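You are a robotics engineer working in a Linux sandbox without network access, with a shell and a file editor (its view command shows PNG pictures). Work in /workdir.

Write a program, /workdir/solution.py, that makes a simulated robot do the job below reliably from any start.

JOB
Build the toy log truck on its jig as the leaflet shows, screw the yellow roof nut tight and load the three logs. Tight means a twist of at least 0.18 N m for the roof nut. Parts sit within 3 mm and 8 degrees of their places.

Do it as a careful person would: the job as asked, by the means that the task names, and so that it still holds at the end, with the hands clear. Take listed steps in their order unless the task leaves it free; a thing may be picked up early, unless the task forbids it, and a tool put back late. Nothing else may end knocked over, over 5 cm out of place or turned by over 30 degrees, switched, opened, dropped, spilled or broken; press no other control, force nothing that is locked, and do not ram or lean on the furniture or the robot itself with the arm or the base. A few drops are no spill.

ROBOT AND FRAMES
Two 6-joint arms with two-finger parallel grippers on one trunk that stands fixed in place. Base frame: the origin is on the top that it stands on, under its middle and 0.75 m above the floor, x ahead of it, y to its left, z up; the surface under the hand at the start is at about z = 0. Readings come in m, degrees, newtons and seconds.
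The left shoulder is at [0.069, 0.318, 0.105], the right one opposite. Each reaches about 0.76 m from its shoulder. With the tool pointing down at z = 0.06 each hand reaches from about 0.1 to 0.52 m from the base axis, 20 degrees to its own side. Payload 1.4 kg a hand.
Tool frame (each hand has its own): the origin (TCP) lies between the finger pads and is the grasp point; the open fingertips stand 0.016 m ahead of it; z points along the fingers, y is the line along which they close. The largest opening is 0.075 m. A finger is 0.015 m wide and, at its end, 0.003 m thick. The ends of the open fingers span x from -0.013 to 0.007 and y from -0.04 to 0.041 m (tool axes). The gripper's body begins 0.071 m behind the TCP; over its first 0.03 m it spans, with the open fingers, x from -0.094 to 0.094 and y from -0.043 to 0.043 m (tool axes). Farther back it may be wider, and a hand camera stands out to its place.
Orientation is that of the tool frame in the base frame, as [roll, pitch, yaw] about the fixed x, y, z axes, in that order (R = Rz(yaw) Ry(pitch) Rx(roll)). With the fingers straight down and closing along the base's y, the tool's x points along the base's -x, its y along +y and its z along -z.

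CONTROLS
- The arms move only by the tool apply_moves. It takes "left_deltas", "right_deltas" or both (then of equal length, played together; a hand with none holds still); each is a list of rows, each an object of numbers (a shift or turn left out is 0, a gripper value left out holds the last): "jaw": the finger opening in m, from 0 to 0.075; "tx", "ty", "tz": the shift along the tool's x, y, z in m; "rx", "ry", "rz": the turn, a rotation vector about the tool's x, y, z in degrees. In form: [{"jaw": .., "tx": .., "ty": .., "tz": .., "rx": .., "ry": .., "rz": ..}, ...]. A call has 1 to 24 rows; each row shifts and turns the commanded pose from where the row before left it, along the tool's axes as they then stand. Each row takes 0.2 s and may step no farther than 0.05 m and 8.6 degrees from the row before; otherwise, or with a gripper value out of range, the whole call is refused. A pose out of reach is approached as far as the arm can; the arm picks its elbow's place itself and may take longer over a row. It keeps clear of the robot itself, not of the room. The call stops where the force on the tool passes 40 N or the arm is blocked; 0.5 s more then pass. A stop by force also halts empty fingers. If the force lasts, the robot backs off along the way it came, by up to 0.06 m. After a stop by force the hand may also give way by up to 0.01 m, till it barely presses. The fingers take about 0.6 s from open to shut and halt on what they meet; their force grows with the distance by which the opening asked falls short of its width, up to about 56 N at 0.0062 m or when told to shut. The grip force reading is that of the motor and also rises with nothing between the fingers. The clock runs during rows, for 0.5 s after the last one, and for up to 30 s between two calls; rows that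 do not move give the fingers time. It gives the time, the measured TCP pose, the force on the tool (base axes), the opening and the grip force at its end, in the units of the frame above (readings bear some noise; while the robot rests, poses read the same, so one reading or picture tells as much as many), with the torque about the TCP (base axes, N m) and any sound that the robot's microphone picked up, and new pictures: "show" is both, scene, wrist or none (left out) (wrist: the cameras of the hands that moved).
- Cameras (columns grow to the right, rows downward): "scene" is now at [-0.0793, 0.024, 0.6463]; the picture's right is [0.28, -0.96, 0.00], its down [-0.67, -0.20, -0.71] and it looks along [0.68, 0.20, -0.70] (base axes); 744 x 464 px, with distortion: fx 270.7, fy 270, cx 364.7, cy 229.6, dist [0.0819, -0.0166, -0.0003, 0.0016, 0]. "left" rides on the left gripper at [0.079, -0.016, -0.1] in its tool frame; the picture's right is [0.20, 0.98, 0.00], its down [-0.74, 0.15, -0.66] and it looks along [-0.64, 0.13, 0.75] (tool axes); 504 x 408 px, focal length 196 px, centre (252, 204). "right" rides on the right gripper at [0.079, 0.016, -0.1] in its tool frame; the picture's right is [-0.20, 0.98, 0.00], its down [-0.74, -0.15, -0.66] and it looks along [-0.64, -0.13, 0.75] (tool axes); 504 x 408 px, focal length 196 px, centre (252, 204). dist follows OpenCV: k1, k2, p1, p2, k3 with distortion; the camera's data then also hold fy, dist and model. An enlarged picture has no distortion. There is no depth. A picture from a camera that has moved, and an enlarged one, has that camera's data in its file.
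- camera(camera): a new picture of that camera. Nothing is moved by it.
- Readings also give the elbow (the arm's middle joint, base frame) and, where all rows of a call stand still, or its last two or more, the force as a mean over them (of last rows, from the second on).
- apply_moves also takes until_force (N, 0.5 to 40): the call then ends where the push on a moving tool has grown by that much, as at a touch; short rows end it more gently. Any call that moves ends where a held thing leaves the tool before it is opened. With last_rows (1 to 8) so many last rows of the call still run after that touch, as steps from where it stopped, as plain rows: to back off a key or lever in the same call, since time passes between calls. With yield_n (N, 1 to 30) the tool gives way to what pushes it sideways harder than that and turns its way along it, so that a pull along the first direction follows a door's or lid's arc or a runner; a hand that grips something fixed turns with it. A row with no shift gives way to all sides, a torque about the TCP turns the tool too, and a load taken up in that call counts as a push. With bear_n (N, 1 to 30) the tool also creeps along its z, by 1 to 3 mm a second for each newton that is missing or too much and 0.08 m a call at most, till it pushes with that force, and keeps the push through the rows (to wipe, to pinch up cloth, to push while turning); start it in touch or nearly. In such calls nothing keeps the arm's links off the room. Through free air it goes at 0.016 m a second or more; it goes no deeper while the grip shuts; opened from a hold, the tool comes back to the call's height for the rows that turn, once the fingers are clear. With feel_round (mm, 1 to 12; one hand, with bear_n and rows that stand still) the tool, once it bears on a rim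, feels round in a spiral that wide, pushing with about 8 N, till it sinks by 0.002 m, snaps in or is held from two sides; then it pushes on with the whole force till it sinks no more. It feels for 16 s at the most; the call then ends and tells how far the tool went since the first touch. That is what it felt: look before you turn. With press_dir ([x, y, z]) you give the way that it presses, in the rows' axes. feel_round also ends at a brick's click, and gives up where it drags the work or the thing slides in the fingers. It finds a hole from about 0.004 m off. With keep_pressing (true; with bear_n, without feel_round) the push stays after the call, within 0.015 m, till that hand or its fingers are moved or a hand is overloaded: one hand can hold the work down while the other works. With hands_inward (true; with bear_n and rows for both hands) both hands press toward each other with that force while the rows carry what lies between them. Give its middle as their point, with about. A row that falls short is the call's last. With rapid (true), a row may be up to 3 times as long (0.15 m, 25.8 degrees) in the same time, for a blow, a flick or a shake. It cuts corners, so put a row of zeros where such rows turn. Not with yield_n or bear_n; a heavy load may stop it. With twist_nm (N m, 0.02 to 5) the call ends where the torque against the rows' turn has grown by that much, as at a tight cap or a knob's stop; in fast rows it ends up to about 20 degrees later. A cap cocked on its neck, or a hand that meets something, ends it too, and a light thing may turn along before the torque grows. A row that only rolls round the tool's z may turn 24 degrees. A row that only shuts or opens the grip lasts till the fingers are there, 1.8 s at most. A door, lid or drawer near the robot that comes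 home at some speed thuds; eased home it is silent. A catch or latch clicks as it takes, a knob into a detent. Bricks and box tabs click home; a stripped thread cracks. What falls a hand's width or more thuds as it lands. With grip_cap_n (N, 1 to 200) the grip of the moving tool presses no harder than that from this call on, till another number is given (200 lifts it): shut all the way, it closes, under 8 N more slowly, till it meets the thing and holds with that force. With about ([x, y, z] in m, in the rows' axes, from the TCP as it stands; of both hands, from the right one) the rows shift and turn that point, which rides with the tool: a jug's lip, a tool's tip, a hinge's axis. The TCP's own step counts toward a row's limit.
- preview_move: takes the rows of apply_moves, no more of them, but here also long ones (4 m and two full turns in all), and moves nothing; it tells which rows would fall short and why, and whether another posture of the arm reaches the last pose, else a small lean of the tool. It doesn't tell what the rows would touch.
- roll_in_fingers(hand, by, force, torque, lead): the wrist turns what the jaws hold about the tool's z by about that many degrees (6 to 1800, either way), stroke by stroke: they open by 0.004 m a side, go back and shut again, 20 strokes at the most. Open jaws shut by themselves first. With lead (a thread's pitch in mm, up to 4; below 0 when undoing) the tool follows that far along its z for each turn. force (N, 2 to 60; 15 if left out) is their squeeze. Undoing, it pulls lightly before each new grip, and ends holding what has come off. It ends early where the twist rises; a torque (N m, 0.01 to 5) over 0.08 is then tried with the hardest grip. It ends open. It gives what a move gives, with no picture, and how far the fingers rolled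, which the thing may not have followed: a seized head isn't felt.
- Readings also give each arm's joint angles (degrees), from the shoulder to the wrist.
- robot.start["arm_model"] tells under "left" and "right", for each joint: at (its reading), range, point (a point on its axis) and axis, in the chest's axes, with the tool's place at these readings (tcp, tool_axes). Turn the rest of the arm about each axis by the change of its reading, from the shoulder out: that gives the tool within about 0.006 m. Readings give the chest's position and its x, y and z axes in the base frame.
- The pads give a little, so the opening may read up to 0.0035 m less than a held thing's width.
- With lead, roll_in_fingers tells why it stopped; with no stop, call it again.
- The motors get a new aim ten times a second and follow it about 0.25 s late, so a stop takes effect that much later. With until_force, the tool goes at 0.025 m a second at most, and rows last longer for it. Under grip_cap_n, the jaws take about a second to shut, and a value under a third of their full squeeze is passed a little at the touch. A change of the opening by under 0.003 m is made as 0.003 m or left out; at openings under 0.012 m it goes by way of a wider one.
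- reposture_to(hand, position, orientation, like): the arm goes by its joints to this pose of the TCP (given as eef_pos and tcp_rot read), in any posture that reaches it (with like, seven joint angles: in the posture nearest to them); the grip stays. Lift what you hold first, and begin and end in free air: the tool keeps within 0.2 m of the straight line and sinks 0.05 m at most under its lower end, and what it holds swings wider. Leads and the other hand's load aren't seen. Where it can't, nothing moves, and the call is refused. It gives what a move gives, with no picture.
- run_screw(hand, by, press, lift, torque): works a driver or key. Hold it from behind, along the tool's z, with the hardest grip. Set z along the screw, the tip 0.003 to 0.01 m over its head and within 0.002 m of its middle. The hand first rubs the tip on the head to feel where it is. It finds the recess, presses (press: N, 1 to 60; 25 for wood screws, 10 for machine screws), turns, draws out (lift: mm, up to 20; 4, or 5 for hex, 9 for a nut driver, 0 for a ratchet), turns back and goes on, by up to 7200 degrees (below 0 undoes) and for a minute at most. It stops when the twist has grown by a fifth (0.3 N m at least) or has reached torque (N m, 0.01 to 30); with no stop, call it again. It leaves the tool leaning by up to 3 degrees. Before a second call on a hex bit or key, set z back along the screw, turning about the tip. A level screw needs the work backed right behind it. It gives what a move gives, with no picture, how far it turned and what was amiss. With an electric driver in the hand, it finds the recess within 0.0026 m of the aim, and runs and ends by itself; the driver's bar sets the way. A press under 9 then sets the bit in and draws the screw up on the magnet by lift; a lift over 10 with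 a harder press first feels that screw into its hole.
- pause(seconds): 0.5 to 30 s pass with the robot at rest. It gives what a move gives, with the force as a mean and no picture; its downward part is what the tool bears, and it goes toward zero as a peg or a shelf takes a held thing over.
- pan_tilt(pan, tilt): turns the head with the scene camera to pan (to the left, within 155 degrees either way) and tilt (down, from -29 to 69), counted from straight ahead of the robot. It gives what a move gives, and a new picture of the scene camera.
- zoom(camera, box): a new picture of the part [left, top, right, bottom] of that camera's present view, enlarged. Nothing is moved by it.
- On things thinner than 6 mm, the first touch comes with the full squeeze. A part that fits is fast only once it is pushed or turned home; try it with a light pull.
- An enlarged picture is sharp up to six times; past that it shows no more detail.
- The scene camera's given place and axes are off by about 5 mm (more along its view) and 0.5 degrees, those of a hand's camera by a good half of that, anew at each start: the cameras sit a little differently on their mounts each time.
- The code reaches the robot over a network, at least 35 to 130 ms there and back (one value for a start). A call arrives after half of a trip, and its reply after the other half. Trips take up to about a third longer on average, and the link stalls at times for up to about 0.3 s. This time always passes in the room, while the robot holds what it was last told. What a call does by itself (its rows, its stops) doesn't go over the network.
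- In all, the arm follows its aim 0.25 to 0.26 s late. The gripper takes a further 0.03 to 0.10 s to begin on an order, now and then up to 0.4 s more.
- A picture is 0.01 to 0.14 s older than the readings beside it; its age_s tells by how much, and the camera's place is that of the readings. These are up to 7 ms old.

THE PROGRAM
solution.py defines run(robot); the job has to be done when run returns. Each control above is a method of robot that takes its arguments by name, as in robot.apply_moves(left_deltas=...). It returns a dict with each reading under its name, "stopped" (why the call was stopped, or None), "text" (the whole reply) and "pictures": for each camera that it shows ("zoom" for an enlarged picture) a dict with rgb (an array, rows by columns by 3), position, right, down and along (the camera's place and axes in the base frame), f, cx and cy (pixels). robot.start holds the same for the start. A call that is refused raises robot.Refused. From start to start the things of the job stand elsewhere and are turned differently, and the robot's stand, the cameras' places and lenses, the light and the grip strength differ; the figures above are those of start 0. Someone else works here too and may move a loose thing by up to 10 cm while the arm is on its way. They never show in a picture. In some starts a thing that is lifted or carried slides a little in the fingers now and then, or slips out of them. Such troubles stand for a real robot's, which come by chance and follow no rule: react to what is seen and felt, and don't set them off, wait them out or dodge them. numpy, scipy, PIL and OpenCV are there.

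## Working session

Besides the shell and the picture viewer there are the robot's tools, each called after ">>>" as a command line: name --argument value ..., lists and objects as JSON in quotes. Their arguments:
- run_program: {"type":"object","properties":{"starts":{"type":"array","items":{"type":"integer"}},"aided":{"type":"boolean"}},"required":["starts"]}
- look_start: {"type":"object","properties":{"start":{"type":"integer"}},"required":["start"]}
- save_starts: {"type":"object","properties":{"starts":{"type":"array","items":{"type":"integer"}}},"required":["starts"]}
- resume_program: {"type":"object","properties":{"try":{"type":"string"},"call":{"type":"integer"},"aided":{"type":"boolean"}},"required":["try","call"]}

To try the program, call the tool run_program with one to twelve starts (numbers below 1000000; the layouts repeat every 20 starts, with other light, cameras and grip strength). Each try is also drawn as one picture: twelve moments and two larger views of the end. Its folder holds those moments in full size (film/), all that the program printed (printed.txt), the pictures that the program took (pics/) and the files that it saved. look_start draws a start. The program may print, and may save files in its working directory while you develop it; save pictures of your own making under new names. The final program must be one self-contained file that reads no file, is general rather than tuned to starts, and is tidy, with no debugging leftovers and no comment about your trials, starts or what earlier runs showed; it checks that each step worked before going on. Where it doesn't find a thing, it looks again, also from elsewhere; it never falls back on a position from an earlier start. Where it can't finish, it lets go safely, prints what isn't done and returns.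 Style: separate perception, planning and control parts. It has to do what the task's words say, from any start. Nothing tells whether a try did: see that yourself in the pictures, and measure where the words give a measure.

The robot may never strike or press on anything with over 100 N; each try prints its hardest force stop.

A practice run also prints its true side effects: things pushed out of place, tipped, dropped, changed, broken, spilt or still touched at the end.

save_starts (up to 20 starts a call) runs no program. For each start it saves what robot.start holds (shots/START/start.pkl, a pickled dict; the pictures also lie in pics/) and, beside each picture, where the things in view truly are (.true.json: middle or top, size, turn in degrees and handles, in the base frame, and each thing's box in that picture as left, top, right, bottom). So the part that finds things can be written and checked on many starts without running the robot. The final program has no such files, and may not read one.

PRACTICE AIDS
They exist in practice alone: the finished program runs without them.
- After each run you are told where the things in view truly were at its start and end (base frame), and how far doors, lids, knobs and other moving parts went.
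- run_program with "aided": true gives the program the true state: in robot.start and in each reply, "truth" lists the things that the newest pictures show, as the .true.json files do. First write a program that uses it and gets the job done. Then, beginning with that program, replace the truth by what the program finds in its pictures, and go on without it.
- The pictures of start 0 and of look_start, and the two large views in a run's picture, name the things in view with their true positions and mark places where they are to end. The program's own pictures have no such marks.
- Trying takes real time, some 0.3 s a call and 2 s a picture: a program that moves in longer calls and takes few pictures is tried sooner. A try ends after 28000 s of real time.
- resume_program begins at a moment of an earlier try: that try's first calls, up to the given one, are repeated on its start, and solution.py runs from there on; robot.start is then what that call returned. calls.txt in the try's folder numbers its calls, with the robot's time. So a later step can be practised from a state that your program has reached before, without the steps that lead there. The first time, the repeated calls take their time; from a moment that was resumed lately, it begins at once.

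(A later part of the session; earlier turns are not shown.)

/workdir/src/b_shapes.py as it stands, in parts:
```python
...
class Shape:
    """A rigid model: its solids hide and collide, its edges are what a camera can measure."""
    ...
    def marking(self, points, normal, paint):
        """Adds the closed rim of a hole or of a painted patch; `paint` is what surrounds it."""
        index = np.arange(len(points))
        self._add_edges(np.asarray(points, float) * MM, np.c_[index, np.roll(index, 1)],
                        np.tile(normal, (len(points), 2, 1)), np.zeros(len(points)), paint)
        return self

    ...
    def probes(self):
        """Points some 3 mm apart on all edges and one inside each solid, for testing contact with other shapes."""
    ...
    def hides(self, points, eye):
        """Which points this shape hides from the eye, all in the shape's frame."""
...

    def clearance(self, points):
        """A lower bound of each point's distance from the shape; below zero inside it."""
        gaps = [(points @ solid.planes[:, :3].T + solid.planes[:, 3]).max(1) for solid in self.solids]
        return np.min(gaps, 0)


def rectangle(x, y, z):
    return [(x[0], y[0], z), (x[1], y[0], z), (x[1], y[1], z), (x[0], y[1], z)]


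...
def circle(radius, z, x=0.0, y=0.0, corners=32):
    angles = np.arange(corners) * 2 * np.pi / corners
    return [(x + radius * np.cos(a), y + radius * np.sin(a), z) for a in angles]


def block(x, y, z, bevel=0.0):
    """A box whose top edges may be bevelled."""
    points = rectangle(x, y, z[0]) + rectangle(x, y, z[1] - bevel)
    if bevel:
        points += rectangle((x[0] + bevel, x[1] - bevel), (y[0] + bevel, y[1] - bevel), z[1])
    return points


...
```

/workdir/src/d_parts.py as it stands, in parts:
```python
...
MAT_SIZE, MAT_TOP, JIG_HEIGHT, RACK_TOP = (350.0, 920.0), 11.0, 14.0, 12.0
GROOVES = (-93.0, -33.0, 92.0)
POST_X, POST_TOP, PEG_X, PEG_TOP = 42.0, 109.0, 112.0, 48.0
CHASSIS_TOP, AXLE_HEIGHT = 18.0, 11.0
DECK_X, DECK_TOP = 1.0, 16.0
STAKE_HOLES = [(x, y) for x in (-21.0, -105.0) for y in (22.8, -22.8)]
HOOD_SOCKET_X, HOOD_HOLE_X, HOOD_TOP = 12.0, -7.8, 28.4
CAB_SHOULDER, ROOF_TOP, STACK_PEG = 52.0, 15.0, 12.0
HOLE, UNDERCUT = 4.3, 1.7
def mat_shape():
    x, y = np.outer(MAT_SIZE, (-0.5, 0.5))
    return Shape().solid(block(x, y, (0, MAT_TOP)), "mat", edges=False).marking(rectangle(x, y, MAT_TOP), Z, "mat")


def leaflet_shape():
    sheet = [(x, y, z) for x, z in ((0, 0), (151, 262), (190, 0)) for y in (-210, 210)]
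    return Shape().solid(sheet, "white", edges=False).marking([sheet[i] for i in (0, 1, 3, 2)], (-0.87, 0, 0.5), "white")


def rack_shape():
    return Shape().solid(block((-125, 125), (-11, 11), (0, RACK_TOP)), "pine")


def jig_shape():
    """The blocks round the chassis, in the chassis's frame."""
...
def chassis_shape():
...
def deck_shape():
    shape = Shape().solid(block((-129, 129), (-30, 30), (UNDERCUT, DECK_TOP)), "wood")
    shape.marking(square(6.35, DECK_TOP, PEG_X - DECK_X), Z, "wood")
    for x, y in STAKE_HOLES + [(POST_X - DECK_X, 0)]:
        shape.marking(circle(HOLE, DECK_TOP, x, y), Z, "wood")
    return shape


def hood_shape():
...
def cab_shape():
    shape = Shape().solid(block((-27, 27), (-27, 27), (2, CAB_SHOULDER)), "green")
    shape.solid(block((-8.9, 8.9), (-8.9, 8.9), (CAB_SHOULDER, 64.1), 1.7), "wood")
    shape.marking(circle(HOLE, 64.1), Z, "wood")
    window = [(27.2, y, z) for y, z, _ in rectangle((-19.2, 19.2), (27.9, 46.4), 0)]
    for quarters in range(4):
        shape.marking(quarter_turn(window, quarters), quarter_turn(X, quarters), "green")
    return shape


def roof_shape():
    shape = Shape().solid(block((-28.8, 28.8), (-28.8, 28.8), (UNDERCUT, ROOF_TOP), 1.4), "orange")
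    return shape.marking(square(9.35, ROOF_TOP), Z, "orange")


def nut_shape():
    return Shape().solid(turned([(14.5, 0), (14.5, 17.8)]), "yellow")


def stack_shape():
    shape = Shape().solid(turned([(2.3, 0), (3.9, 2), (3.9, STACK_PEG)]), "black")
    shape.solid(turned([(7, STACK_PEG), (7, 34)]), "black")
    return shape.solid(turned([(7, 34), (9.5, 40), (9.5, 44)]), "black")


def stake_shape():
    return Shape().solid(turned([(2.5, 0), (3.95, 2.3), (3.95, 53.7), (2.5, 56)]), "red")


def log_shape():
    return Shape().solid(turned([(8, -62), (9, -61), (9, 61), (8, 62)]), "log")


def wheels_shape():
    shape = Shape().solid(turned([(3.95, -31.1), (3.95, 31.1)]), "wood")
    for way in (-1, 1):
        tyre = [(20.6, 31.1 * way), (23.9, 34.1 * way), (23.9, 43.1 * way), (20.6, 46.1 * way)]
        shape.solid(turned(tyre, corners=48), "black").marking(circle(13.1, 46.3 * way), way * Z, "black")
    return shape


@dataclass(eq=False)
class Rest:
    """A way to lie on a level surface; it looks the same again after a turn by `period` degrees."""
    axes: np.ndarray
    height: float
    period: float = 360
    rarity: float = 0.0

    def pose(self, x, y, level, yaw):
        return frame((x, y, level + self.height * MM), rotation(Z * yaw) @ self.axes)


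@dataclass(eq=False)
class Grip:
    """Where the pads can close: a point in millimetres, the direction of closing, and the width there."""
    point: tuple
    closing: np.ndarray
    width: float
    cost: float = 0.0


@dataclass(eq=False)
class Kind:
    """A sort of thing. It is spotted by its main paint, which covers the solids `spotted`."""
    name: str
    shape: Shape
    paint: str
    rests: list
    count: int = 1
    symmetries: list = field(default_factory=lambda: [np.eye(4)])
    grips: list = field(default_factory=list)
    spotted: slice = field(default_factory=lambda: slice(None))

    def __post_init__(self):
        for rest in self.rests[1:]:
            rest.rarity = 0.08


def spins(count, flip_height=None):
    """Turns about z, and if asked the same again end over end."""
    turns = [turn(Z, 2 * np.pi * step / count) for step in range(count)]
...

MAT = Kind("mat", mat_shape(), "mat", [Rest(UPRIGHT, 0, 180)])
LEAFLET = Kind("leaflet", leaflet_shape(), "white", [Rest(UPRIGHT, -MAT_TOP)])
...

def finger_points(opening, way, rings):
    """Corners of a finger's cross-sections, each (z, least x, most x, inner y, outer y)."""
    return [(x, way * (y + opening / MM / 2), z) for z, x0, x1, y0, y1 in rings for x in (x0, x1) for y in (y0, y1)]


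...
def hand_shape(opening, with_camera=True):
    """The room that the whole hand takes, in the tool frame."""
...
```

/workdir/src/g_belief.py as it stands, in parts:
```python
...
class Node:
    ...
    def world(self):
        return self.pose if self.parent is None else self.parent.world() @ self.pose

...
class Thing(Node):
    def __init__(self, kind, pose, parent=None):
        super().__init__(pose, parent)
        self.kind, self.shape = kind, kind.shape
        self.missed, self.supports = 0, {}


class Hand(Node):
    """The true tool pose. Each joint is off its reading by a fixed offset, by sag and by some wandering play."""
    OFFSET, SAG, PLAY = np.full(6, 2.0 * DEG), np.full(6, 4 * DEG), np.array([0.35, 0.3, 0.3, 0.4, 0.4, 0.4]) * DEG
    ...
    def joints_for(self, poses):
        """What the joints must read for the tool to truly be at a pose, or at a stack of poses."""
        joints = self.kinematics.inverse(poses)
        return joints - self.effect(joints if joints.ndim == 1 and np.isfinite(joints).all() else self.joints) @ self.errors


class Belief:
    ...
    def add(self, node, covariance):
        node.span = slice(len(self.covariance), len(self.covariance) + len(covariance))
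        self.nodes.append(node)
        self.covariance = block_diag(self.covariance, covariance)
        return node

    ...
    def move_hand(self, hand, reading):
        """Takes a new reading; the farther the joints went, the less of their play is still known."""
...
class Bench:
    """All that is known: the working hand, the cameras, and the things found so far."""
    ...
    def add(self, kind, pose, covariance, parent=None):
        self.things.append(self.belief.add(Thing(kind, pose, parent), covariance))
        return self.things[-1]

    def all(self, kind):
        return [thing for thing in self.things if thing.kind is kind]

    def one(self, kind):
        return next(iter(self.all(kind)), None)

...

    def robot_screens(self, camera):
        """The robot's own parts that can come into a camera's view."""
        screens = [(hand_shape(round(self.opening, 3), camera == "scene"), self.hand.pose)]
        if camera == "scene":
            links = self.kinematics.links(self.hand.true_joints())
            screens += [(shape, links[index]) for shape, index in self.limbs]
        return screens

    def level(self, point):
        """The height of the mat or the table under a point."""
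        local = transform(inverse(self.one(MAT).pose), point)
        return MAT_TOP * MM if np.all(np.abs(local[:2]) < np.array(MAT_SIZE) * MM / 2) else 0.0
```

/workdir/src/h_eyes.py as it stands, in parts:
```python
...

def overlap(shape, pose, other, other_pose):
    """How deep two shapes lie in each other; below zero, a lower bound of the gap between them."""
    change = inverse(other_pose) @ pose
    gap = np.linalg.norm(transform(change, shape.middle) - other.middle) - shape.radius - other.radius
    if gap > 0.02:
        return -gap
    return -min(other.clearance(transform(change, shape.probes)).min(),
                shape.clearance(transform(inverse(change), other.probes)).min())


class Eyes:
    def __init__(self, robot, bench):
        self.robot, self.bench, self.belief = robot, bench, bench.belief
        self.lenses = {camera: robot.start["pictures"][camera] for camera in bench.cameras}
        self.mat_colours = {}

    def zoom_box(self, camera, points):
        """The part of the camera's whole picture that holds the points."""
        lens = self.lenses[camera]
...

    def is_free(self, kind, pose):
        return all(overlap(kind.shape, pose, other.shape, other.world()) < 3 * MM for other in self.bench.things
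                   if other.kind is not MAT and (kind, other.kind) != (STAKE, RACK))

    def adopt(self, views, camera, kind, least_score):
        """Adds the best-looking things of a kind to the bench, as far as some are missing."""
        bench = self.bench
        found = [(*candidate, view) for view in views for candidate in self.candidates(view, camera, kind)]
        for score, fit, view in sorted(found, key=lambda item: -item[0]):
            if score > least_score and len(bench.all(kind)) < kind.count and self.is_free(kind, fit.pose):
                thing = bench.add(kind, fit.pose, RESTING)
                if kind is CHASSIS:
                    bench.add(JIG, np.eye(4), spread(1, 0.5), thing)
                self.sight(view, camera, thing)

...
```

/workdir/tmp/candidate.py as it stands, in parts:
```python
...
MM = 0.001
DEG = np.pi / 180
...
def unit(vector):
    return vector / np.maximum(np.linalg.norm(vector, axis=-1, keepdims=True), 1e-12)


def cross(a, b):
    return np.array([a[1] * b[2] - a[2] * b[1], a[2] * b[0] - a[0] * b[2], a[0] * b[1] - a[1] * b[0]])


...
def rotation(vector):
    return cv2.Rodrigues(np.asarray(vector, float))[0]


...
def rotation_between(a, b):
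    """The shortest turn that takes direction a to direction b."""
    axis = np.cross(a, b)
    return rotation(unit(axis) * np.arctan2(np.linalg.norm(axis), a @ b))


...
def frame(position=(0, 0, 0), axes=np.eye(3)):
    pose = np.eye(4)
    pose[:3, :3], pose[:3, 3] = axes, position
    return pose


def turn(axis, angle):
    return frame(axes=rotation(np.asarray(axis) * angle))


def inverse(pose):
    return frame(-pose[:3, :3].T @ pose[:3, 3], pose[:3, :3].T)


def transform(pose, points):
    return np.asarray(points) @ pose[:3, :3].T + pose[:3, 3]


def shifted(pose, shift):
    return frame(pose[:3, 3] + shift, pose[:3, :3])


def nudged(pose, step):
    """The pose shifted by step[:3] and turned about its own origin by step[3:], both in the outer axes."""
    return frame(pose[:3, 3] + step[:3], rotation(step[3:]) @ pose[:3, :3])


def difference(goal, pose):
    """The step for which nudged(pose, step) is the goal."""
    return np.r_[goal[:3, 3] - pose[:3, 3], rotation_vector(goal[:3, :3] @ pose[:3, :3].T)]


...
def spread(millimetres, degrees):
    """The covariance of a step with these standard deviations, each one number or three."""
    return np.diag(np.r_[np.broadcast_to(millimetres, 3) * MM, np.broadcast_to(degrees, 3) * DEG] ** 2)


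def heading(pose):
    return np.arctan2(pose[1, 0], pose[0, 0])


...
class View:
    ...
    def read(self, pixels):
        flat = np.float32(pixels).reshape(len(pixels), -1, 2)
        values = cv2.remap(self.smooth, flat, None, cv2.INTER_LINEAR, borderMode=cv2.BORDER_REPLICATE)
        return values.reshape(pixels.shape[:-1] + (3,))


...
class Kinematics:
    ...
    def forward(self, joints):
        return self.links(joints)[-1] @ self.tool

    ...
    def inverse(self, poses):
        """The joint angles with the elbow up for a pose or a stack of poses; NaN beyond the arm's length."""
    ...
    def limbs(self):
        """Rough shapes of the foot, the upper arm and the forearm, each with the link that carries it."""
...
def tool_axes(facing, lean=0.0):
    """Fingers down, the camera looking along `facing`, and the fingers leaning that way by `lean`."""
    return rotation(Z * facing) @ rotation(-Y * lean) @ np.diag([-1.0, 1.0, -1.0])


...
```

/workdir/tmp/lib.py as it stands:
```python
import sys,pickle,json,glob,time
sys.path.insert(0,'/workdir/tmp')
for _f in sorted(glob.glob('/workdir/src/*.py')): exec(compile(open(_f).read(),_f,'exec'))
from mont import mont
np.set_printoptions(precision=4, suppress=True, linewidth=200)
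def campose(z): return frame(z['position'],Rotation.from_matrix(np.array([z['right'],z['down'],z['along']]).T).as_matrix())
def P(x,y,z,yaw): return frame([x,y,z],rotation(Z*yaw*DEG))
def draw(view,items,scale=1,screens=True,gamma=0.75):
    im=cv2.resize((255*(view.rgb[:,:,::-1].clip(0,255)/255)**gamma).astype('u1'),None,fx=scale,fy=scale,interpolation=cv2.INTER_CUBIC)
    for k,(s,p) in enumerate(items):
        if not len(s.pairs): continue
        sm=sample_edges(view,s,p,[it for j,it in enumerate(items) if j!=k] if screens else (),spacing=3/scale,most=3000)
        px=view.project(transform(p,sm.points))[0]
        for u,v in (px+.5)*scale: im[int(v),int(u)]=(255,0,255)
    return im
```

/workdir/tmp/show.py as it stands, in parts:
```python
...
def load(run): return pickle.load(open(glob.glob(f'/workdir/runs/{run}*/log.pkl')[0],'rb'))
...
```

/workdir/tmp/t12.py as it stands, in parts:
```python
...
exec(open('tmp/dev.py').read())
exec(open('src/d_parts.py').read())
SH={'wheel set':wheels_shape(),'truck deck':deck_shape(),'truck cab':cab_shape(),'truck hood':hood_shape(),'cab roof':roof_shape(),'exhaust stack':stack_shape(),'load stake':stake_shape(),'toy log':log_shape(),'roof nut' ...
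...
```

```bash
cd /workdir && python - <<'E'
import re
def sub(path, old, new):
    s=open(path).read(); assert s.count(old)==1,(path,old,s.count(old)); open(path,'w').write(s.replace(old,new))
open('tmp/edit.py','w').write('''def sub(path, old, new):
    path='/workdir/src/'+path if '/' not in path else path
    s=open(path).read(); assert s.count(old)==1,(path,old,s.count(old)); open(path,'w').write(s.replace(old,new))
def cut(path, start, end, new):
    path='/workdir/src/'+path if '/' not in path else path
    s=open(path).read(); assert s.count(start)==1,(path,start,s.count(start)); i=s.index(start); j=s.index(end,i+1) if end else len(s); open(path,'w').write(s[:i]+new+s[j:])
''')
exec(open('tmp/edit.py').read())
cut('b_shapes.py','    def clearance(self, points):','def rectangle','''    def clearance(self, points, limit):
        """A lower bound of the points' least distance from the shape, up to a limit; below zero inside it."""
        for solid in self.solids:
            near = points[np.sum((points - solid.middle) ** 2, 1) < (solid.radius + max(limit, 0)) ** 2]
            if len(near):
                limit = min(limit, (near @ solid.planes[:, :3].T + solid.planes[:, 3]).max(1).min())
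        return limit


def gap(shape, pose, bodies, limit=0.02):
    """The room between a shape and the nearest of some (shape, pose), up to a limit; below zero where they overlap."""
    middle = transform(pose, shape.middle)
    for other, other_pose in bodies:
        if np.linalg.norm(transform(other_pose, other.middle) - middle) < shape.radius + other.radius + limit:
            change = inverse(other_pose) @ pose
            limit = other.clearance(transform(change, shape.probes), limit)
            limit = shape.clearance(transform(inverse(change), other.probes), limit)
    return limit


''')
cut('h_eyes.py','def overlap(','class Eyes','')
cut('h_eyes.py','    def is_free','    def adopt','''    def is_free(self, kind, pose):
        """Whether a thing at this pose would lie neither in another nor in the place of one of its kind."""
        others = [thing for thing in self.bench.things if thing.kind is not MAT and (kind, thing.kind) != (STAKE, RACK)]
        middle = transform(pose, kind.shape.middle)
        return (gap(kind.shape, pose, [(thing.shape, thing.world()) for thing in others]) > -3 * MM
                and all(np.linalg.norm(thing.middle() - middle) > 7 * MM for thing in others if thing.kind is kind))

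''')
sub('g_belief.py','''        self.missed, self.supports = 0, {}
''','''        self.missed, self.supports = 0, {}

    def middle(self):
        return transform(self.world(), self.shape.middle)
''')
cut('d_parts.py','def nut_shape','def stack_shape','''def nut_shape():
    shape = Shape().solid(turned([(14.5, 0), (14.5, 17.8), (11, 20.4), (5.5, 22)]), "yellow", crease=60)
    return shape.marking(circle(6.3, 0), -Z, "yellow")


''')
cut('d_parts.py','@dataclass(eq=False)\nclass Rest','def finger_points','''@dataclass(eq=False)
class Rest:
    """A way to lie on a level surface; it looks the same again after a turn by `period` degrees.

    Let go while it leans by up to `forgives` degrees, the thing still falls into this rest.
    """
    axes: np.ndarray
    height: float
    period: float = 360
    forgives: float = 0
    rarity: float = 0.0

    def pose(self, x, y, level, yaw):
        return frame((x, y, level + self.height * MM), rotation(Z * yaw) @ self.axes)


@dataclass(eq=False)
class Grip:
    """Where the pads can close: a point in millimetres, the direction of closing, and the width there.

    The fingers may come from any side, unless `along` gives their direction.
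    """
    point: tuple
    closing: np.ndarray
    width: float
    cost: float = 0.0
    along: np.ndarray = None


@dataclass(eq=False)
class Kind:
    """A sort of thing. It is spotted by its main paint, which covers the solids `spotted`."""
    name: str
    shape: Shape
    paint: str
    rests: list
    grips: list = field(default_factory=list)
    count: int = 1
    symmetries: list = field(default_factory=lambda: [np.eye(4)])
    spotted: slice = field(default_factory=lambda: slice(None))

    def __post_init__(self):
        for rest in self.rests[1:]:
            rest.rarity = 0.08

    def twin(self, pose, like):
        """Of the poses in which the thing looks as it does at `pose`, the one turned most like another."""
        twin = max((pose @ symmetry for symmetry in self.symmetries), key=lambda twin: np.sum((twin * like)[:3, :3]))
        if len(self.symmetries) >= ROUND:
            twin[:3, :3] = rotation_between(like[:3, 2], twin[:3, 2]) @ like[:3, :3]
        return twin


def spins(count, flip_height=None):
    """Turns about z, and if asked the same again end over end."""
    turns = [turn(Z, 2 * np.pi * step / count) for step in range(count)]
    if flip_height is not None:
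        turns += [spin @ frame((0, 0, 2 * flip_height * MM), FLIPPED) for spin in turns]
    return turns


ROUND = 36
UPRIGHT, FLIPPED = np.eye(3), rotation(X * np.pi)
ON_SIDE = {way: rotation(axis * np.pi / 2) for way, axis in {"+y": -X, "-y": X, "+x": Y, "-x": -Y}.items()}

MAT = Kind("mat", mat_shape(), "mat", [Rest(UPRIGHT, 0, 180)])
LEAFLET = Kind("leaflet", leaflet_shape(), "white", [Rest(UPRIGHT, -MAT_TOP)])
RACK = Kind("stake rack", rack_shape(), "pine", [Rest(UPRIGHT, 0, 180)], symmetries=spins(2))
CHASSIS = Kind("chassis", chassis_shape(), "brown", [Rest(UPRIGHT, JIG_HEIGHT)], spotted=slice(4))
JIG = Kind("jig", jig_shape(), "pine", [])
WHEELS = Kind("wheel set", wheels_shape(), "black", [Rest(ON_SIDE["+x"], 24, 180, 30), Rest(UPRIGHT, 46, 0)],
              [Grip((15, 0, 38.6), Z, 15, along=-X), Grip((0, 0, 38.6), Y, 47.8, 1.5)], 3, spins(ROUND, 0), slice(1, 2))
DECK = Kind("deck", deck_shape(), "wood", [Rest(UPRIGHT, 0)],
            [Grip((x, 0, 9), Y, 60, abs(x) / 20) for x in (0, 5, 10, 16)])
HOOD = Kind("hood", hood_shape(), "green",
            [Rest(UPRIGHT, 0, 360, 30), *(Rest(ON_SIDE[side], 23 if "y" in side else 29) for side in ON_SIDE)],
            [Grip((0, 0, 15), Y, 46), Grip((0, 0, 13), X, 58.2, 0.3)])
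CAB = Kind("cab", cab_shape(), "green", [Rest(UPRIGHT, 0, 90, 30), Rest(ON_SIDE["+x"], 27)],
           [Grip((0, 0, 42), Y, 54), Grip((0, 0, 32), Y, 54, 0.2)], 1, spins(4), slice(1))
ROOF = Kind("roof", roof_shape(), "orange", [Rest(UPRIGHT, 0, 90, 30)], [Grip((0, 0, 8), Y, 57.6)], 1, spins(4))
NUT = Kind("roof nut", nut_shape(), "yellow", [Rest(UPRIGHT, 0, 0, 30), Rest(ON_SIDE["+x"], 14.5)],
           [Grip((0, 0, 10), Y, 29)], 1, spins(ROUND))
STACK = Kind("exhaust stack", stack_shape(), "black",
             [Rest(UPRIGHT, 0, 0), Rest(rotation(Y * 83 * DEG), 4, 360, 30), Rest(FLIPPED, 44, 0)],
             [Grip((0, 0, 42), Y, 19), Grip((0, 0, 25), Y, 14)], 1, spins(ROUND))
STAKE = Kind("stake", stake_shape(), "red", [Rest(UPRIGHT, 0, 0), Rest(ON_SIDE["+x"], 4, 180)],
             [Grip((0, 0, 46), Y, 7.9), Grip((0, 0, 36), Y, 7.9, 0.3)], 4, spins(ROUND, 28))
LOG = Kind("log", log_shape(), "log", [Rest(ON_SIDE["+x"], 9, 180)],
           [Grip((0, 0, z), Y, 18, z / 20) for z in (0, 10, 20)], 3, spins(ROUND, 0))


@dataclass(eq=False)
class Seat:
    """A part's place on the truck, as a pose in the frame of the part `base`.

    On its way down the part must be in line at the heights `gates`, and it is let go at the height `drop`.
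    """
    name: str
    kind: Kind
    base: Kind
    place: tuple
    gates: tuple
    axes: np.ndarray = field(default_factory=lambda: UPRIGHT)
    drop: float = 0.0
    screwed: bool = False

    @property
    def pose(self):
        return frame(np.multiply(self.place, MM), self.axes)


def leaflet_steps():
    """The seats in the leaflet's order; the chassis already lies in the jig."""
    deck_top = CHASSIS_TOP + DECK_TOP
    roof_top = deck_top + CAB_SHOULDER + ROOF_TOP
    return [
        *(Seat(f"{which} wheel set", WHEELS, CHASSIS, (x, 0, AXLE_HEIGHT), (11,), ON_SIDE["+y"])
          for which, x in zip(("rear", "middle", "front"), GROOVES)),
        Seat("deck", DECK, CHASSIS, (DECK_X, 0, CHASSIS_TOP), (POST_TOP - CHASSIS_TOP, PEG_TOP - CHASSIS_TOP)),
        Seat("hood", HOOD, CHASSIS, (PEG_X - HOOD_SOCKET_X, 0, deck_top), (PEG_TOP - deck_top,)),
        Seat("cab", CAB, CHASSIS, (POST_X, 0, deck_top), (POST_TOP - deck_top, HOOD_TOP)),
        Seat("roof", ROOF, CAB, (0, 0, CAB_SHOULDER), (BOSS_TOP - CAB_SHOULDER,)),
        Seat("roof nut", NUT, CHASSIS, (POST_X, 0, roof_top), (POST_TOP - roof_top,), screwed=True),
        Seat("exhaust stack", STACK, HOOD, (HOOD_HOLE_X, 0, HOOD_TOP - STACK_PEG), (STACK_PEG,)),
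        *(Seat(f"stake {number}", STAKE, DECK, (x, y, 0), (DECK_TOP,)) for number, (x, y) in enumerate(STAKE_HOLES, 1)),
        *(Seat(f"log {number}", LOG, DECK, (LOAD_X, y, DECK_TOP + z), (49 - z,), ON_SIDE["+x"], drop)
          for number, (y, z, drop) in enumerate(((9.2, 9, 0), (-9.2, 9, 14), (0, 24.5, 3)), 1)),
    ]


''')
sub('d_parts.py','CAB_SHOULDER, ROOF_TOP, STACK_PEG = 52.0, 15.0, 12.0','CAB_SHOULDER, BOSS_TOP, ROOF_TOP, STACK_PEG = 52.0, 64.1, 15.0, 12.0')
sub('d_parts.py','(CAB_SHOULDER, 64.1), 1.7','(CAB_SHOULDER, BOSS_TOP), 1.7')
sub('d_parts.py','circle(HOLE, 64.1)','circle(HOLE, BOSS_TOP)')
sub('d_parts.py','DECK_X, DECK_TOP = 1.0, 16.0','DECK_X, DECK_TOP, LOAD_X = 1.0, 16.0, -63.0')
E
cat > src/i_planner.py <<'E'


# ======================================================================================================
# Planning: grasps, and ways for the hand
# ======================================================================================================

LIFT = 40 * MM
TAKING_ROOM, LEAVING_ROOM = 7.5 * MM, 3.0 * MM
GRIP_DEPTHS = {2.0: 0.0, 6.0: 0.1, 9.0: 0.3, 11.0: 0.8, 12.5: 2.0}
JOINT_MARGIN = 4 * DEG


@dataclass(eq=False)
class Grasp:
    """The tool's pose in the frame of the thing that it holds, and the point between the pads."""
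    tool: np.ndarray
    point: np.ndarray
    width: float
    cost: float

    def opening(self, room):
        return round(float(np.clip(self.width + 2 * room, 0.014, 0.075)), 3)

    def turned(self, symmetry):
        return Grasp(symmetry @ self.tool, transform(symmetry, self.point), self.width, self.cost)


@lru_cache(maxsize=None)
def grasps_of(kind):
    grasps = []
    for grip, sign, (depth, cost) in itertools.product(kind.grips, (-1, 1), GRIP_DEPTHS.items()):
        closing, point = sign * grip.closing, np.multiply(grip.point, MM)
        ways = [rotation(closing * angle * DEG) @ np.roll(closing, 1) for angle in range(0, 360, 10)]
        for along in ways if grip.along is None else [grip.along]:
            tool = frame(point - depth * MM * along, np.column_stack([cross(closing, along), closing, along]))
            grasps.append(Grasp(tool, point, grip.width * MM, grip.cost + cost))
    return grasps


@lru_cache(maxsize=None)
def fits_between_pads(kind, grasp):
    return gap(hand_shape(round(grasp.width + 1.5 * MM, 4)), grasp.tool, [(kind.shape, np.eye(4))], MM) > 0


def raised(poses, height):
    poses = poses.copy()
    poses[..., 2, 3] += height
    return poses


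class Station:
    """A pose at which a thing is taken or left, with the cost of each grasp there in each of the thing's symmetries.

    The costs begin as lower bounds, and take in collisions and sight only as the search comes to them.
    """

    def __init__(self, bench, thing, pose, room, lift=LIFT, most_lean=75 * DEG):
        self.bench, self.thing, self.pose, self.room, self.lift = bench, thing, pose, room, lift
        self.grasps = grasps_of(thing.kind)
        tools = pose @ np.array(thing.kind.symmetries) @ np.array([grasp.tool for grasp in self.grasps])[:, None]
        lean = np.arccos(np.clip(-tools[..., 2, 2], -1, 1))
        possible = lean < most_lean
        tools, hand = tools[possible], hand_shape(self.grasps[0].opening(room))
        outermost = hand.points[ConvexHull(hand.points).vertices]
        floor = (tools[:, 2, :3] @ outermost.T).min(1) + tools[:, 2, 3] - bench.level(pose[:3, 3])
        margin = np.minimum(*(bench.kinematics.margin(bench.hand.joints_for(raised(tools, height))) for height in (0, lift)))
        costs = (lean[possible] / 0.6) ** 2 + np.maximum(1.5 - margin / (10 * DEG), 0) + np.maximum(1 - floor / (3 * MM), 0)
        self.costs = np.full(lean.shape, np.inf, np.float32)
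        self.costs[possible] = np.where((margin > JOINT_MARGIN) & (floor > 0), costs, np.inf)
        self.costs += np.float32([[grasp.cost / 2] for grasp in self.grasps])
        self.least = self.costs.min(1)
        self.checked = set()

    def best(self, index):
        return self.grasps[index].turned(self.thing.kind.symmetries[self.costs[index].argmin()])

    def confirm(self, index):
        """Whether a grasp's least cost was final; if not, it is worked out now."""
        entry = index, self.costs[index].argmin()
        if entry in self.checked:
            return True
        self.checked.add(entry)
        if fits_between_pads(self.thing.kind, self.grasps[index]):
            self.costs[entry] += self.surroundings_cost(self.best(index))
        else:
            self.costs[index] = np.inf
        self.least[index] = self.costs[index].min()
        return False

    def surroundings_cost(self, grasp):
        """What a grasp loses by passing close to other things, and by their hiding the thing from the hand camera."""
        bench, shape, hand = self.bench, self.thing.shape, hand_shape(grasp.opening(self.room))
        tool, bodies, room = self.pose @ grasp.tool, bench.obstacles(self.thing), 8 * MM
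        for height in (0, 10 * MM, 25 * MM, self.lift):
            pose = raised(tool, height)
            room = gap(hand, pose, bodies + bench.own_limbs(pose), room)
            if room < 1.2 * MM or gap(hand, pose, [(shape, self.pose), *bench.ground()], MM) < 0:
                return np.inf
        points, eye = transform(self.pose, shape.probes[::3]), transform(tool, bench.mount[:3, 3])
        hidden = np.any([other.hides(transform(inverse(pose), points), transform(inverse(pose), eye))
                         for other, pose in bodies], 0)
        return (1 - room / (8 * MM)) * 2 + hidden.mean() * 2


@dataclass
class Transfer:
    """How a thing is taken, and the hand's pose where it is left: on its seat, or on the mat to be taken anew."""
    grasp: Grasp
    hand: np.ndarray
    destination: np.ndarray
    lift: float
    direct: bool


def cheapest_chain(start, layers, goal):
    """The cheapest hops from start to goal through one (leave, take, cost) of each layer: (take, leave, grasp index)."""
    while True:
        holding, choices = goal.least, []
        for layer in reversed(layers):
            onward = np.array([take.least for _, take, _ in layer]) + holding
            totals = np.array([leave.least + cost for leave, _, cost in layer]) + onward.min(1)[:, None]
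            choices.insert(0, (totals.argmin(0), onward.argmin(1)))
            holding = totals.min(0)
        take, index, hops = start, (start.least + holding).argmin(), []
        if not np.isfinite(start.least[index] + holding[index]):
            return None
        for layer, (stop_for, grasp_after) in zip(layers, choices):
            hops.append((take, layer[stop_for[index]][0], index))
            take, index = layer[stop_for[index]][1], grasp_after[stop_for[index]]
        hops.append((take, goal, index))
        if all([station.confirm(index) for take, leave, index in hops for station in (take, leave)]):
            return hops


class Planner:
    def __init__(self, bench):
        self.bench, self.kinematics = bench, bench.kinematics

    def transfer(self, thing, seat):
        """The next hop that brings a thing to its seat, by way of up to two stops on the mat if need be."""
        bench = self.bench
        start = Station(bench, thing, thing.world(), TAKING_ROOM)
        goal = Station(bench, thing, raised(bench.seat_pose(seat), seat.drop * MM), LEAVING_ROOM,
                       max((seat.gates[0] - seat.drop + 12) * MM, 30 * MM), (3 if seat.screwed else 75) * DEG)
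        hops = cheapest_chain(start, [], goal)
        if hops is None:
            stops = self.stops(thing)
            hops = stops and (cheapest_chain(start, [stops], goal) or cheapest_chain(start, [stops, stops], goal))
        if not hops:
            return None
        take, leave, index = hops[0]
        return Transfer(take.best(index), leave.pose @ leave.best(index).tool, leave.pose, leave.lift, leave is goal)

    def free_spot(self, thing):
        """The place on the mat with the most room round it, within easy reach."""
        bench = self.bench
        x, y = (np.arange(-size / 2 + 50, size / 2 - 49, 20) * MM for size in MAT_SIZE)
        spots = transform(bench.one(MAT).pose, [(*spot, MAT_TOP * MM) for spot in itertools.product(x, y)])
        points = np.vstack([transform(pose, shape.probes[::5]) for shape, pose in bench.obstacles(thing)])
        room = np.linalg.norm(spots[:, None, :2] - points[:, :2], axis=2).min(1)
        reach = np.linalg.norm((spots - self.kinematics.base)[:, :2], axis=1)
        return spots[np.argmax(np.minimum(room, thing.shape.radius + 0.09) - 0.5 * np.maximum(np.abs(reach - 0.32) - 0.04, 0))]

    def stops(self, thing):
        """(leave, take, cost) for each steady way to put a thing down at a free spot."""
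        bench, shape, spot, stops = self.bench, thing.shape, self.free_spot(thing), []
        for rest in (rest for rest in thing.kind.rests if rest.period or rest.forgives):
            for yaw in np.arange(0, max(rest.period, 1), 30) * DEG:
                pose = rest.pose(0, 0, spot[2], yaw)
                pose = shifted(pose, (spot - transform(pose, shape.middle)) * (1, 1, 0))
                if gap(shape, pose, bench.obstacles(thing)) < 12 * MM:
                    continue
                take = Station(bench, thing, pose, TAKING_ROOM)
                stops.append((take, take, 0.0))
                for way in np.arange(0, 360, 90 if rest.period else 30) * DEG if rest.forgives else ():
                    leaning = nudged(pose, np.r_[0, 0, 0, rotation(Z * (yaw + way)) @ X * rest.forgives * DEG])
                    leaning = raised(leaning, spot[2] - transform(leaning, shape.points)[:, 2].min())
                    stops.append((Station(bench, thing, leaning, TAKING_ROOM), take, 1.0))
        return stops

    def reachable(self, poses):
        return self.kinematics.margin(self.bench.hand.joints_for(np.asarray(poses))) > DEG

    def lifted(self, pose, height):
        """The pose at a greater height, with the fingers leaning outward as far as the arm needs for that."""
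        outward = unit((pose[:3, 3] - self.kinematics.base) * (1, 1, 0))
        poses = np.array([nudged(pose, np.r_[0, 0, max(height - pose[2, 3], 0), cross(outward, Z) * lean * DEG])
                          for lean in range(0, 60, 3)])
        return poses[np.argmax(self.kinematics.margin(self.bench.hand.joints_for(poses)) > JOINT_MARGIN)]

    def line(self, start, end):
        step = difference(end, start)
        count = int(np.linalg.norm(step[:3]) / 0.012 + np.linalg.norm(step[3:]) / (6 * DEG)) + 1
        return [nudged(start, step * share) for share in np.arange(1, count + 1) / count]

    def swing(self, start, end):
        """Poses along which all joints turn evenly."""
        first, last = self.kinematics.inverse(start), self.kinematics.inverse(end)
        count = int(np.abs(last - first) @ (0.35, 0.3, 0.3, 0.1, 0.1, 0.12) / 0.014) + 1
        return [self.kinematics.forward(first + (last - first) * share) for share in np.arange(1, count + 1) / count]

    def room(self, pose, limit):
        """The room round the hand and what it holds."""
        bench, held = self.bench, self.bench.held()
        bodies = bench.obstacles(held) + bench.own_limbs(pose) + bench.ground()
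        limit = gap(hand_shape(round(bench.opening, 3)), pose, bodies, limit)
        return limit if held is None else gap(held.shape, pose @ held.pose, bodies, limit)

    def route(self, goal):
        """Poses that lead the hand to a goal: up as far as needed, across, and down."""
        start = self.bench.hand.pose
        first_room, last_room = (self.room(pose, 0.012) - 1.5 * MM for pose in (start, goal))
        for wanted, rise in itertools.product((0.018, 0.009), np.arange(0, 0.2, 0.015)):
            first, last = (self.lifted(pose, min(start[2, 3], goal[2, 3]) + rise) for pose in (start, goal))
            up, down = self.line(start, first), self.line(last, goal)
            if self.reachable([first, *down]).all():
                across = self.swing(first, last)
                needs = [(pose, wanted) for pose in across] + [(pose, first_room) for pose in up]
                if all(self.room(pose, need) >= need for pose, need in needs + [(pose, last_room) for pose in down]):
                    return up + across + down
        return None
E
python - <<'E'
exec(open('/workdir/tmp/edit.py').read())
sub('g_belief.py','''    def robot_screens(''','''    def obstacles(self, without):
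        return self.bodies(without, self.one(MAT)) + [self.idle_hand]

    def ground(self):
        return [(TABLE, np.eye(4))] + [(mat.shape, mat.pose) for mat in self.all(MAT)]

    def own_limbs(self, hand_pose):
        """The working arm's foot and upper arm, with the hand at a pose."""
        links = self.kinematics.links(np.nan_to_num(self.kinematics.inverse(hand_pose)))
        return [(shape, links[index]) for shape, index in self.limbs[:2]]

    def seat_pose(self, seat):
        return self.one(seat.base).world() @ seat.pose

    def robot_screens(''')
sub('d_parts.py','MAT = Kind("mat"','TABLE = Shape().solid(block((-100, 800), (-600, 1100), (-20, 0)), "wood")\nMAT = Kind("mat"')
E
cat > tmp/plan_test.py <<'E'
exec(open('/workdir/tmp/lib.py').read())
np.set_printoptions(precision=0)
NAMES={'wheel set':WHEELS,'truck deck':DECK,'truck cab':CAB,'truck hood':HOOD,'cab roof':ROOF,'exhaust stack':STACK,'load stake':STAKE,'toy log':LOG,'roof nut':NUT}
def true_bench(n):
    b=Bench(pickle.load(open(f'/workdir/shots/{n}/start.pkl','rb'))); c=spread(1,1)
    b.add(MAT,P(.352,.331,0,0),c); b.add(LEAFLET,P(.55,.586,0,0),c); ch=b.add(CHASSIS,P(.342,.332,.025,-90),c); b.add(JIG,np.eye(4),c,ch); b.add(RACK,P(.347,.08,.011,0),c)
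    T=json.load(open(f'/workdir/shots/{n}/pics/000_scene.true.json'))['things']
    for t in T:
        k=NAMES.get(t['name']); x,y,z=t['centre']
        if k is None: continue
        if k is WHEELS: ax=ON_SIDE['+x']
        elif k is LOG: ax=rotation(Z*np.pi/2)@ON_SIDE['+x']
        else: ax=rotation(Z*t['yaw']*DEG)@rotation(Y*t['tilt']*DEG)
        b.add(k,frame(np.array([x,y,z])-ax@k.shape.middle,ax),c)
    return b
def descr(b,p):
    q=b.kinematics.inverse(p); return f"face{np.arctan2(-p[1,0],-p[0,0])/DEG:5.0f} lean{np.arccos(-p[2,2])/DEG*np.sign(-p[2,0]+1e-9):4.0f} z{p[2,3]/MM:4.0f} m{b.kinematics.margin(q)/DEG:3.0f}"
def teleport(b,p): b.belief.move_hand(b.hand,p)
def simulate(n,verbose=True,only=None):
    b=true_bench(n); pl=Planner(b); teleport(b,frame([.3,.3,.2],tool_axes(0,.3))); out=[]
    for seat in leaflet_steps():
        loose=[t for t in b.all(seat.kind) if t.parent is None]
        if not loose: print(n,'no',seat.name); continue
        t=loose[0]
        for hop in range(4):
            t0=time.time(); tr=pl.transfer(t,seat); t1=time.time()
            if tr is None: print(n,seat.name,'NO PLAN',f'{t1-t0:.1f}s'); break
            tool=t.world()@tr.grasp.tool; b.opening=tr.grasp.opening(TAKING_ROOM)
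            r1=pl.route(raised(tool,LIFT)); teleport(b,raised(tool,LIFT)); t.pose,t.parent=inverse(tr.grasp.tool),b.hand; b.opening=tr.grasp.width
            r2=pl.route(raised(tr.hand,tr.lift)); teleport(b,tr.hand); t.pose,t.parent=t.world(),None; teleport(b,raised(tr.hand,tr.lift))
            top=lambda r: 'NONE' if r is None else f'{max(p[2,3] for p in r)/MM:.0f}/{len(r)}'
            if verbose or not tr.direct or r1 is None or r2 is None or seat.kind in (only or ()): print(n,f'{seat.name:16}',f'w{tr.grasp.width/MM:.0f} c{tr.grasp.cost:.1f}',descr(b,tool),'->',descr(b,tr.hand),'' if tr.direct else 'STOP',top(r1),top(r2),f'{t1-t0:.1f}s {time.time()-t1:.1f}s')
            if tr.direct: break
            rest=max(t.kind.rests,key=lambda r:r.axes[2]@t.pose[2,:3] if len(t.kind.symmetries)<4 else -abs(r.axes[2,2]-t.pose[2,2]))
            if abs(rest.axes[2,2]-t.pose[2,2])>.05:
                up=t.pose[:3,:3].T@Z; want=rest.axes[2] if len(t.kind.symmetries)<4 else np.r_[unit(up[:2])*np.hypot(*rest.axes[2,:2]),rest.axes[2,2]]
                t.pose=frame([*t.pose[:2,3],.011+rest.height*MM],t.pose[:3,:3]@rotation_between(want,up))
        ch=b.one(CHASSIS); t.pose,t.parent=inverse(ch.pose)@b.seat_pose(seat),ch
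if __name__=='__main__' and len(sys.argv)>1:
    for n in sys.argv[2:]: simulate(int(n),sys.argv[1]=='v',only=[k for k in NAMES.values() if k.name in sys.argv[1].split(',')])
E
time python tmp/plan_test.py v 0
```

```text
0 rear wheel set   w15 c0.8 face   90 lean   0 z  61 m 26 -> face   90 lean   0 z  62 m 27  200/42 122/24 2.5s 0.4s
0 middle wheel set w15 c0.8 face   90 lean  10 z  61 m 32 -> face   90 lean   0 z  62 m 27  108/32 140/48 2.3s 0.7s
0 front wheel set  w15 c0.8 face   90 lean  10 z  61 m 24 -> face  -90 lean -10 z  62 m 22  120/64 227/106 2.7s 2.2s
0 deck             w60 c0.8 face   90 lean  10 z  30 m 23 -> face  -30 lean  10 z  31 m 24 STOP 163/89 75/48 0.3s 0.6s
0 deck             w60 c0.3 face  -30 lean  10 z  29 m 25 -> face   90 lean  10 z  61 m 28  71/3 178/82 0.1s 1.9s
0 hood             w46 c0.3 face  -44 lean   0 z  34 m 22 -> face   90 lean   0 z  83 m 22  164/45 182/70 0.1s 1.1s
0 cab              w54 c0.3 face   61 lean  30 z  60 m 41 -> face   -0 lean  30 z 109 m 46  183/81 234/80 0.5s 2.4s
0 roof NO PLAN 0.1s
0 roof nut NO PLAN 0.3s
0 exhaust stack    w19 c0.0 face   86 lean -10 z  55 m 21 -> face -100 lean -10 z 119 m 13  196/56 185/65 4.8s 1.5s
0 stake 1          w8 c0.0 face -160 lean   0 z  59 m 16 -> face  120 lean   0 z  91 m 16  159/31 234/95 42.0s 2.0s
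0 stake 2          w8 c0.0 face -150 lean   0 z  59 m 19 -> face  120 lean   0 z  91 m 19  189/80 219/98 45.6s 2.0s
0 stake 3          w8 c0.0 face -150 lean -10 z  59 m 17 -> face  130 lean -10 z  91 m 22  189/94 234/103 47.0s 1.7s
0 stake 4          w8 c0.0 face -140 lean -10 z  59 m 21 -> face  130 lean -10 z  91 m 22  204/101 219/111 38.7s 2.4s
0 log 1            w18 c1.3 face  -90 lean   0 z  31 m 23 -> face  -90 lean   0 z  79 m 16  192/105 196/79 4.5s 2.5s
0 log 2            w18 c0.8 face  -90 lean  10 z  31 m 28 -> face   93 lean  22 z  92 m 43  168/75 204/104 4.7s 3.2s
0 log 3            w18 c0.8 face  -90 lean  10 z  31 m 17 -> face   90 lean  10 z  97 m 21  176/115 199/99 5.2s 3.4s
real	3m50.015s
user	3m51.435s
sys	0m0.140s
```

```bash
cd /workdir && python - <<'E'
exec(open('/workdir/tmp/edit.py').read())
cut('i_planner.py','        margin = np.minimum(*(bench','    def best(self','''        joints, lifted = (bench.hand.joints_for(raised(tools, height)) for height in (0, lift))
        margin = np.minimum(bench.kinematics.margin(joints), bench.kinematics.margin(lifted))
        costs = ((lean[possible] / 0.6) ** 2 + (joints[:, 5] / 3) ** 2
                 + np.maximum(1.5 - margin / (10 * DEG), 0) + np.maximum(1 - floor / (3 * MM), 0))
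        self.costs = np.full(lean.shape, np.inf, np.float32)
        self.costs[possible] = np.where((margin > JOINT_MARGIN) & (floor > 0), costs, np.inf)
        self.costs += np.float32([[grasp.cost / 2] for grasp in self.grasps])
        self.checked = np.zeros(lean.shape, bool)
        self.least = self.costs.min(1)

''')
cut('i_planner.py','    def confirm(self','    def surroundings_cost','''    def confirm(self, index):
        """Whether a grasp's least cost was final. If not it is worked out, and the hope for the others sinks a little."""
        entry = index, self.costs[index].argmin()
        if self.checked[entry]:
            return True
        self.checked[entry] = True
        if fits_between_pads(self.thing.kind, self.grasps[index]):
            self.costs[entry] += self.surroundings_cost(self.best(index)) - self.doubt
        else:
            self.costs[index] = np.inf
        if np.isfinite(self.costs[entry]):
            self.doubt += 0.015
            self.costs[~self.checked] += 0.015
        self.least = self.costs.min(1)
        return False

''')
sub('i_planner.py','''        self.least = self.costs.min(1)

    def best''','''        self.least, self.doubt = self.costs.min(1), 0.0

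    def best''')
sub('i_planner.py','max((seat.gates[0] - seat.drop + 12) * MM, 30 * MM)','(seat.gates[0] - seat.drop + 10) * MM')
sub('i_planner.py','for height in (0, 10 * MM, 25 * MM, self.lift):','for height in np.linspace(0, self.lift, 3 + int(self.lift / 0.04)):')
sub('d_parts.py','[Grip((0, 0, 8), Y, 57.6)], 1, spins(4))','\n            [Grip((x, 0, 8), Y, 57.6, x / 20) for x in (0, 10, 19)], 1, spins(4))')
sub('d_parts.py','[Rest(UPRIGHT, 0, 90, 30)], \n','[Rest(UPRIGHT, 0, 90, 30)],\n')
E
cat > tmp/t22.py <<'E'
__name__='x'; exec(open('/workdir/tmp/plan_test.py').read())
for n in range(20):
    b=true_bench(n); t=b.one(ROOF); p=t.pose; r=np.hypot(*(p[:2,3]-(.06,.3))); az=np.arctan2(p[1,3]-.3,p[0,3]-.06)/DEG
    if r<.53: continue
    out=[]
    for q in range(4):
        f=heading(p)+q*np.pi/2; d=(f/DEG-az+180)%360-180
        if abs(d)>70: continue
        for off in (0,19):
            ok=[l for l in range(0,50,2) if b.kinematics.margin(b.kinematics.inverse(np.array([frame(p[:3,3]+rotation(Z*f)@[-off*MM-.011*np.sin(l*DEG),0,.008+.011*np.cos(l*DEG)+h],tool_axes(f,l*DEG)) for h in (0,.04)]))).min()>4*DEG]
            out.append((round(d),off,ok[:1]))
    print(n,round(r,3),out)
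print(b.kinematics.limits/DEG)
E
python tmp/t22.py; time python tmp/plan_test.py v 0
```

```text
0 0.597 [(-46, 0, [44]), (-46, 19, [42]), (44, 0, [44]), (44, 19, [40])]
1 0.553 [(-50, 0, [32]), (-50, 19, [30]), (40, 0, [30]), (40, 19, [26])]
2 0.544 [(34, 0, [26]), (34, 19, [22]), (-56, 0, [32]), (-56, 19, [30])]
3 0.597 [(-46, 0, [44]), (-46, 19, [42]), (44, 0, [44]), (44, 19, [40])]
4 0.595 [(51, 0, [48]), (51, 19, [44]), (-39, 0, [40]), (-39, 19, [38])]
5 0.597 [(-46, 0, [44]), (-46, 19, [42]), (44, 0, [44]), (44, 19, [40])]
6 0.597 [(-46, 0, [44]), (-46, 19, [42]), (44, 0, [44]), (44, 19, [40])]
7 0.624 [(-36, 0, [46]), (-36, 19, [44]), (54, 0, []), (54, 19, [])]
8 0.597 [(-46, 0, [44]), (-46, 19, [42]), (44, 0, [44]), (44, 19, [40])]
9 0.611 [(-39, 0, [44]), (-39, 19, [42]), (51, 0, []), (51, 19, [])]
10 0.597 [(-46, 0, [44]), (-46, 19, [42]), (44, 0, [44]), (44, 19, [40])]
11 0.551 [(15, 0, [24]), (15, 19, [20])]
13 0.597 [(-46, 0, [44]), (-46, 19, [42]), (44, 0, [44]), (44, 19, [40])]
14 0.591 [(-6, 0, [34]), (-6, 19, [30])]
15 0.597 [(-46, 0, [44]), (-46, 19, [42]), (44, 0, [44]), (44, 19, [40])]
16 0.582 [(-51, 0, [44]), (-51, 19, [40]), (39, 0, [36]), (39, 19, [34])]
17 0.554 [(-13, 0, [26]), (-13, 19, [22])]
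18 0.597 [(-53, 0, []), (-53, 19, [48]), (37, 0, [40]), (37, 19, [36])]
19 0.58 [(-65, 0, []), (-65, 19, []), (25, 0, [32]), (25, 19, [28])]
[[-148.  173.]
 [ -88.  118.]
 [   2.  175.]
 [ -88.   88.]
 [   2.  178.]
 [-118.  118.]]
0 rear wheel set   w15 c0.8 face   90 lean   0 z  61 m 26 -> face   90 lean   0 z  62 m 27  200/42 113/24 1.3s 0.5s
0 middle wheel set w15 c0.8 face   90 lean  10 z  61 m 32 -> face   90 lean   0 z  62 m 27  101/32 131/47 1.4s 0.9s
0 front wheel set  w15 c0.8 face   90 lean  10 z  61 m 24 -> face  -90 lean -10 z  62 m 22  112/63 233/104 1.7s 2.8s
0 deck             w60 c0.8 face   90 lean  10 z  30 m 23 -> face   90 lean  10 z  63 m 27  163/90 186/67 0.1s 2.1s
0 hood             w46 c0.3 face  -44 lean   0 z  34 m 22 -> face   90 lean   0 z  83 m 22  164/45 182/70 0.2s 1.4s
0 cab              w54 c0.3 face   61 lean  30 z  60 m 41 -> face   -0 lean  30 z 109 m 46  183/82 234/80 0.5s 2.9s
0 roof NO PLAN 0.2s
0 roof nut         w29 c0.3 face   43 lean   0 z  30 m 35 -> face  100 lean   0 z 145 m  8  194/30 176/42 0.4s 1.3s
0 exhaust stack    w19 c0.0 face  -24 lean  10 z  55 m 29 -> face  -80 lean  10 z 119 m 17  194/67 192/50 1.6s 1.8s
0 stake 1          w8 c0.1 face  -50 lean  10 z  63 m 36 -> face   -0 lean  10 z  95 m 28  163/35 223/52 1.9s 1.2s
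0 stake 2          w8 c0.0 face  -70 lean   0 z  59 m 24 -> face   50 lean   0 z  91 m 20  189/46 219/72 1.8s 1.6s
0 stake 3          w8 c0.0 face  -40 lean  10 z  59 m 33 -> face   20 lean  10 z  91 m 28  193/64 129/37 1.8s 0.9s
0 stake 4          w8 c0.0 face  -30 lean  10 z  59 m 29 -> face   30 lean  10 z  91 m 29  147/50 166/62 1.6s 1.4s
0 log 1            w18 c1.3 face  -90 lean   0 z  31 m 23 -> face   90 lean   0 z  79 m 22  179/76 192/88 3.0s 2.5s
0 log 2            w18 c0.8 face  -90 lean  10 z  31 m 28 -> face   93 lean  22 z  92 m 43  181/89 204/105 1.4s 3.1s
0 log 3            w18 c0.8 face  -90 lean  10 z  31 m 17 -> face   90 lean  10 z  97 m 21  176/115 199/99 1.5s 3.4s
real	0m48.489s
user	0m49.789s
sys	0m0.106s
```

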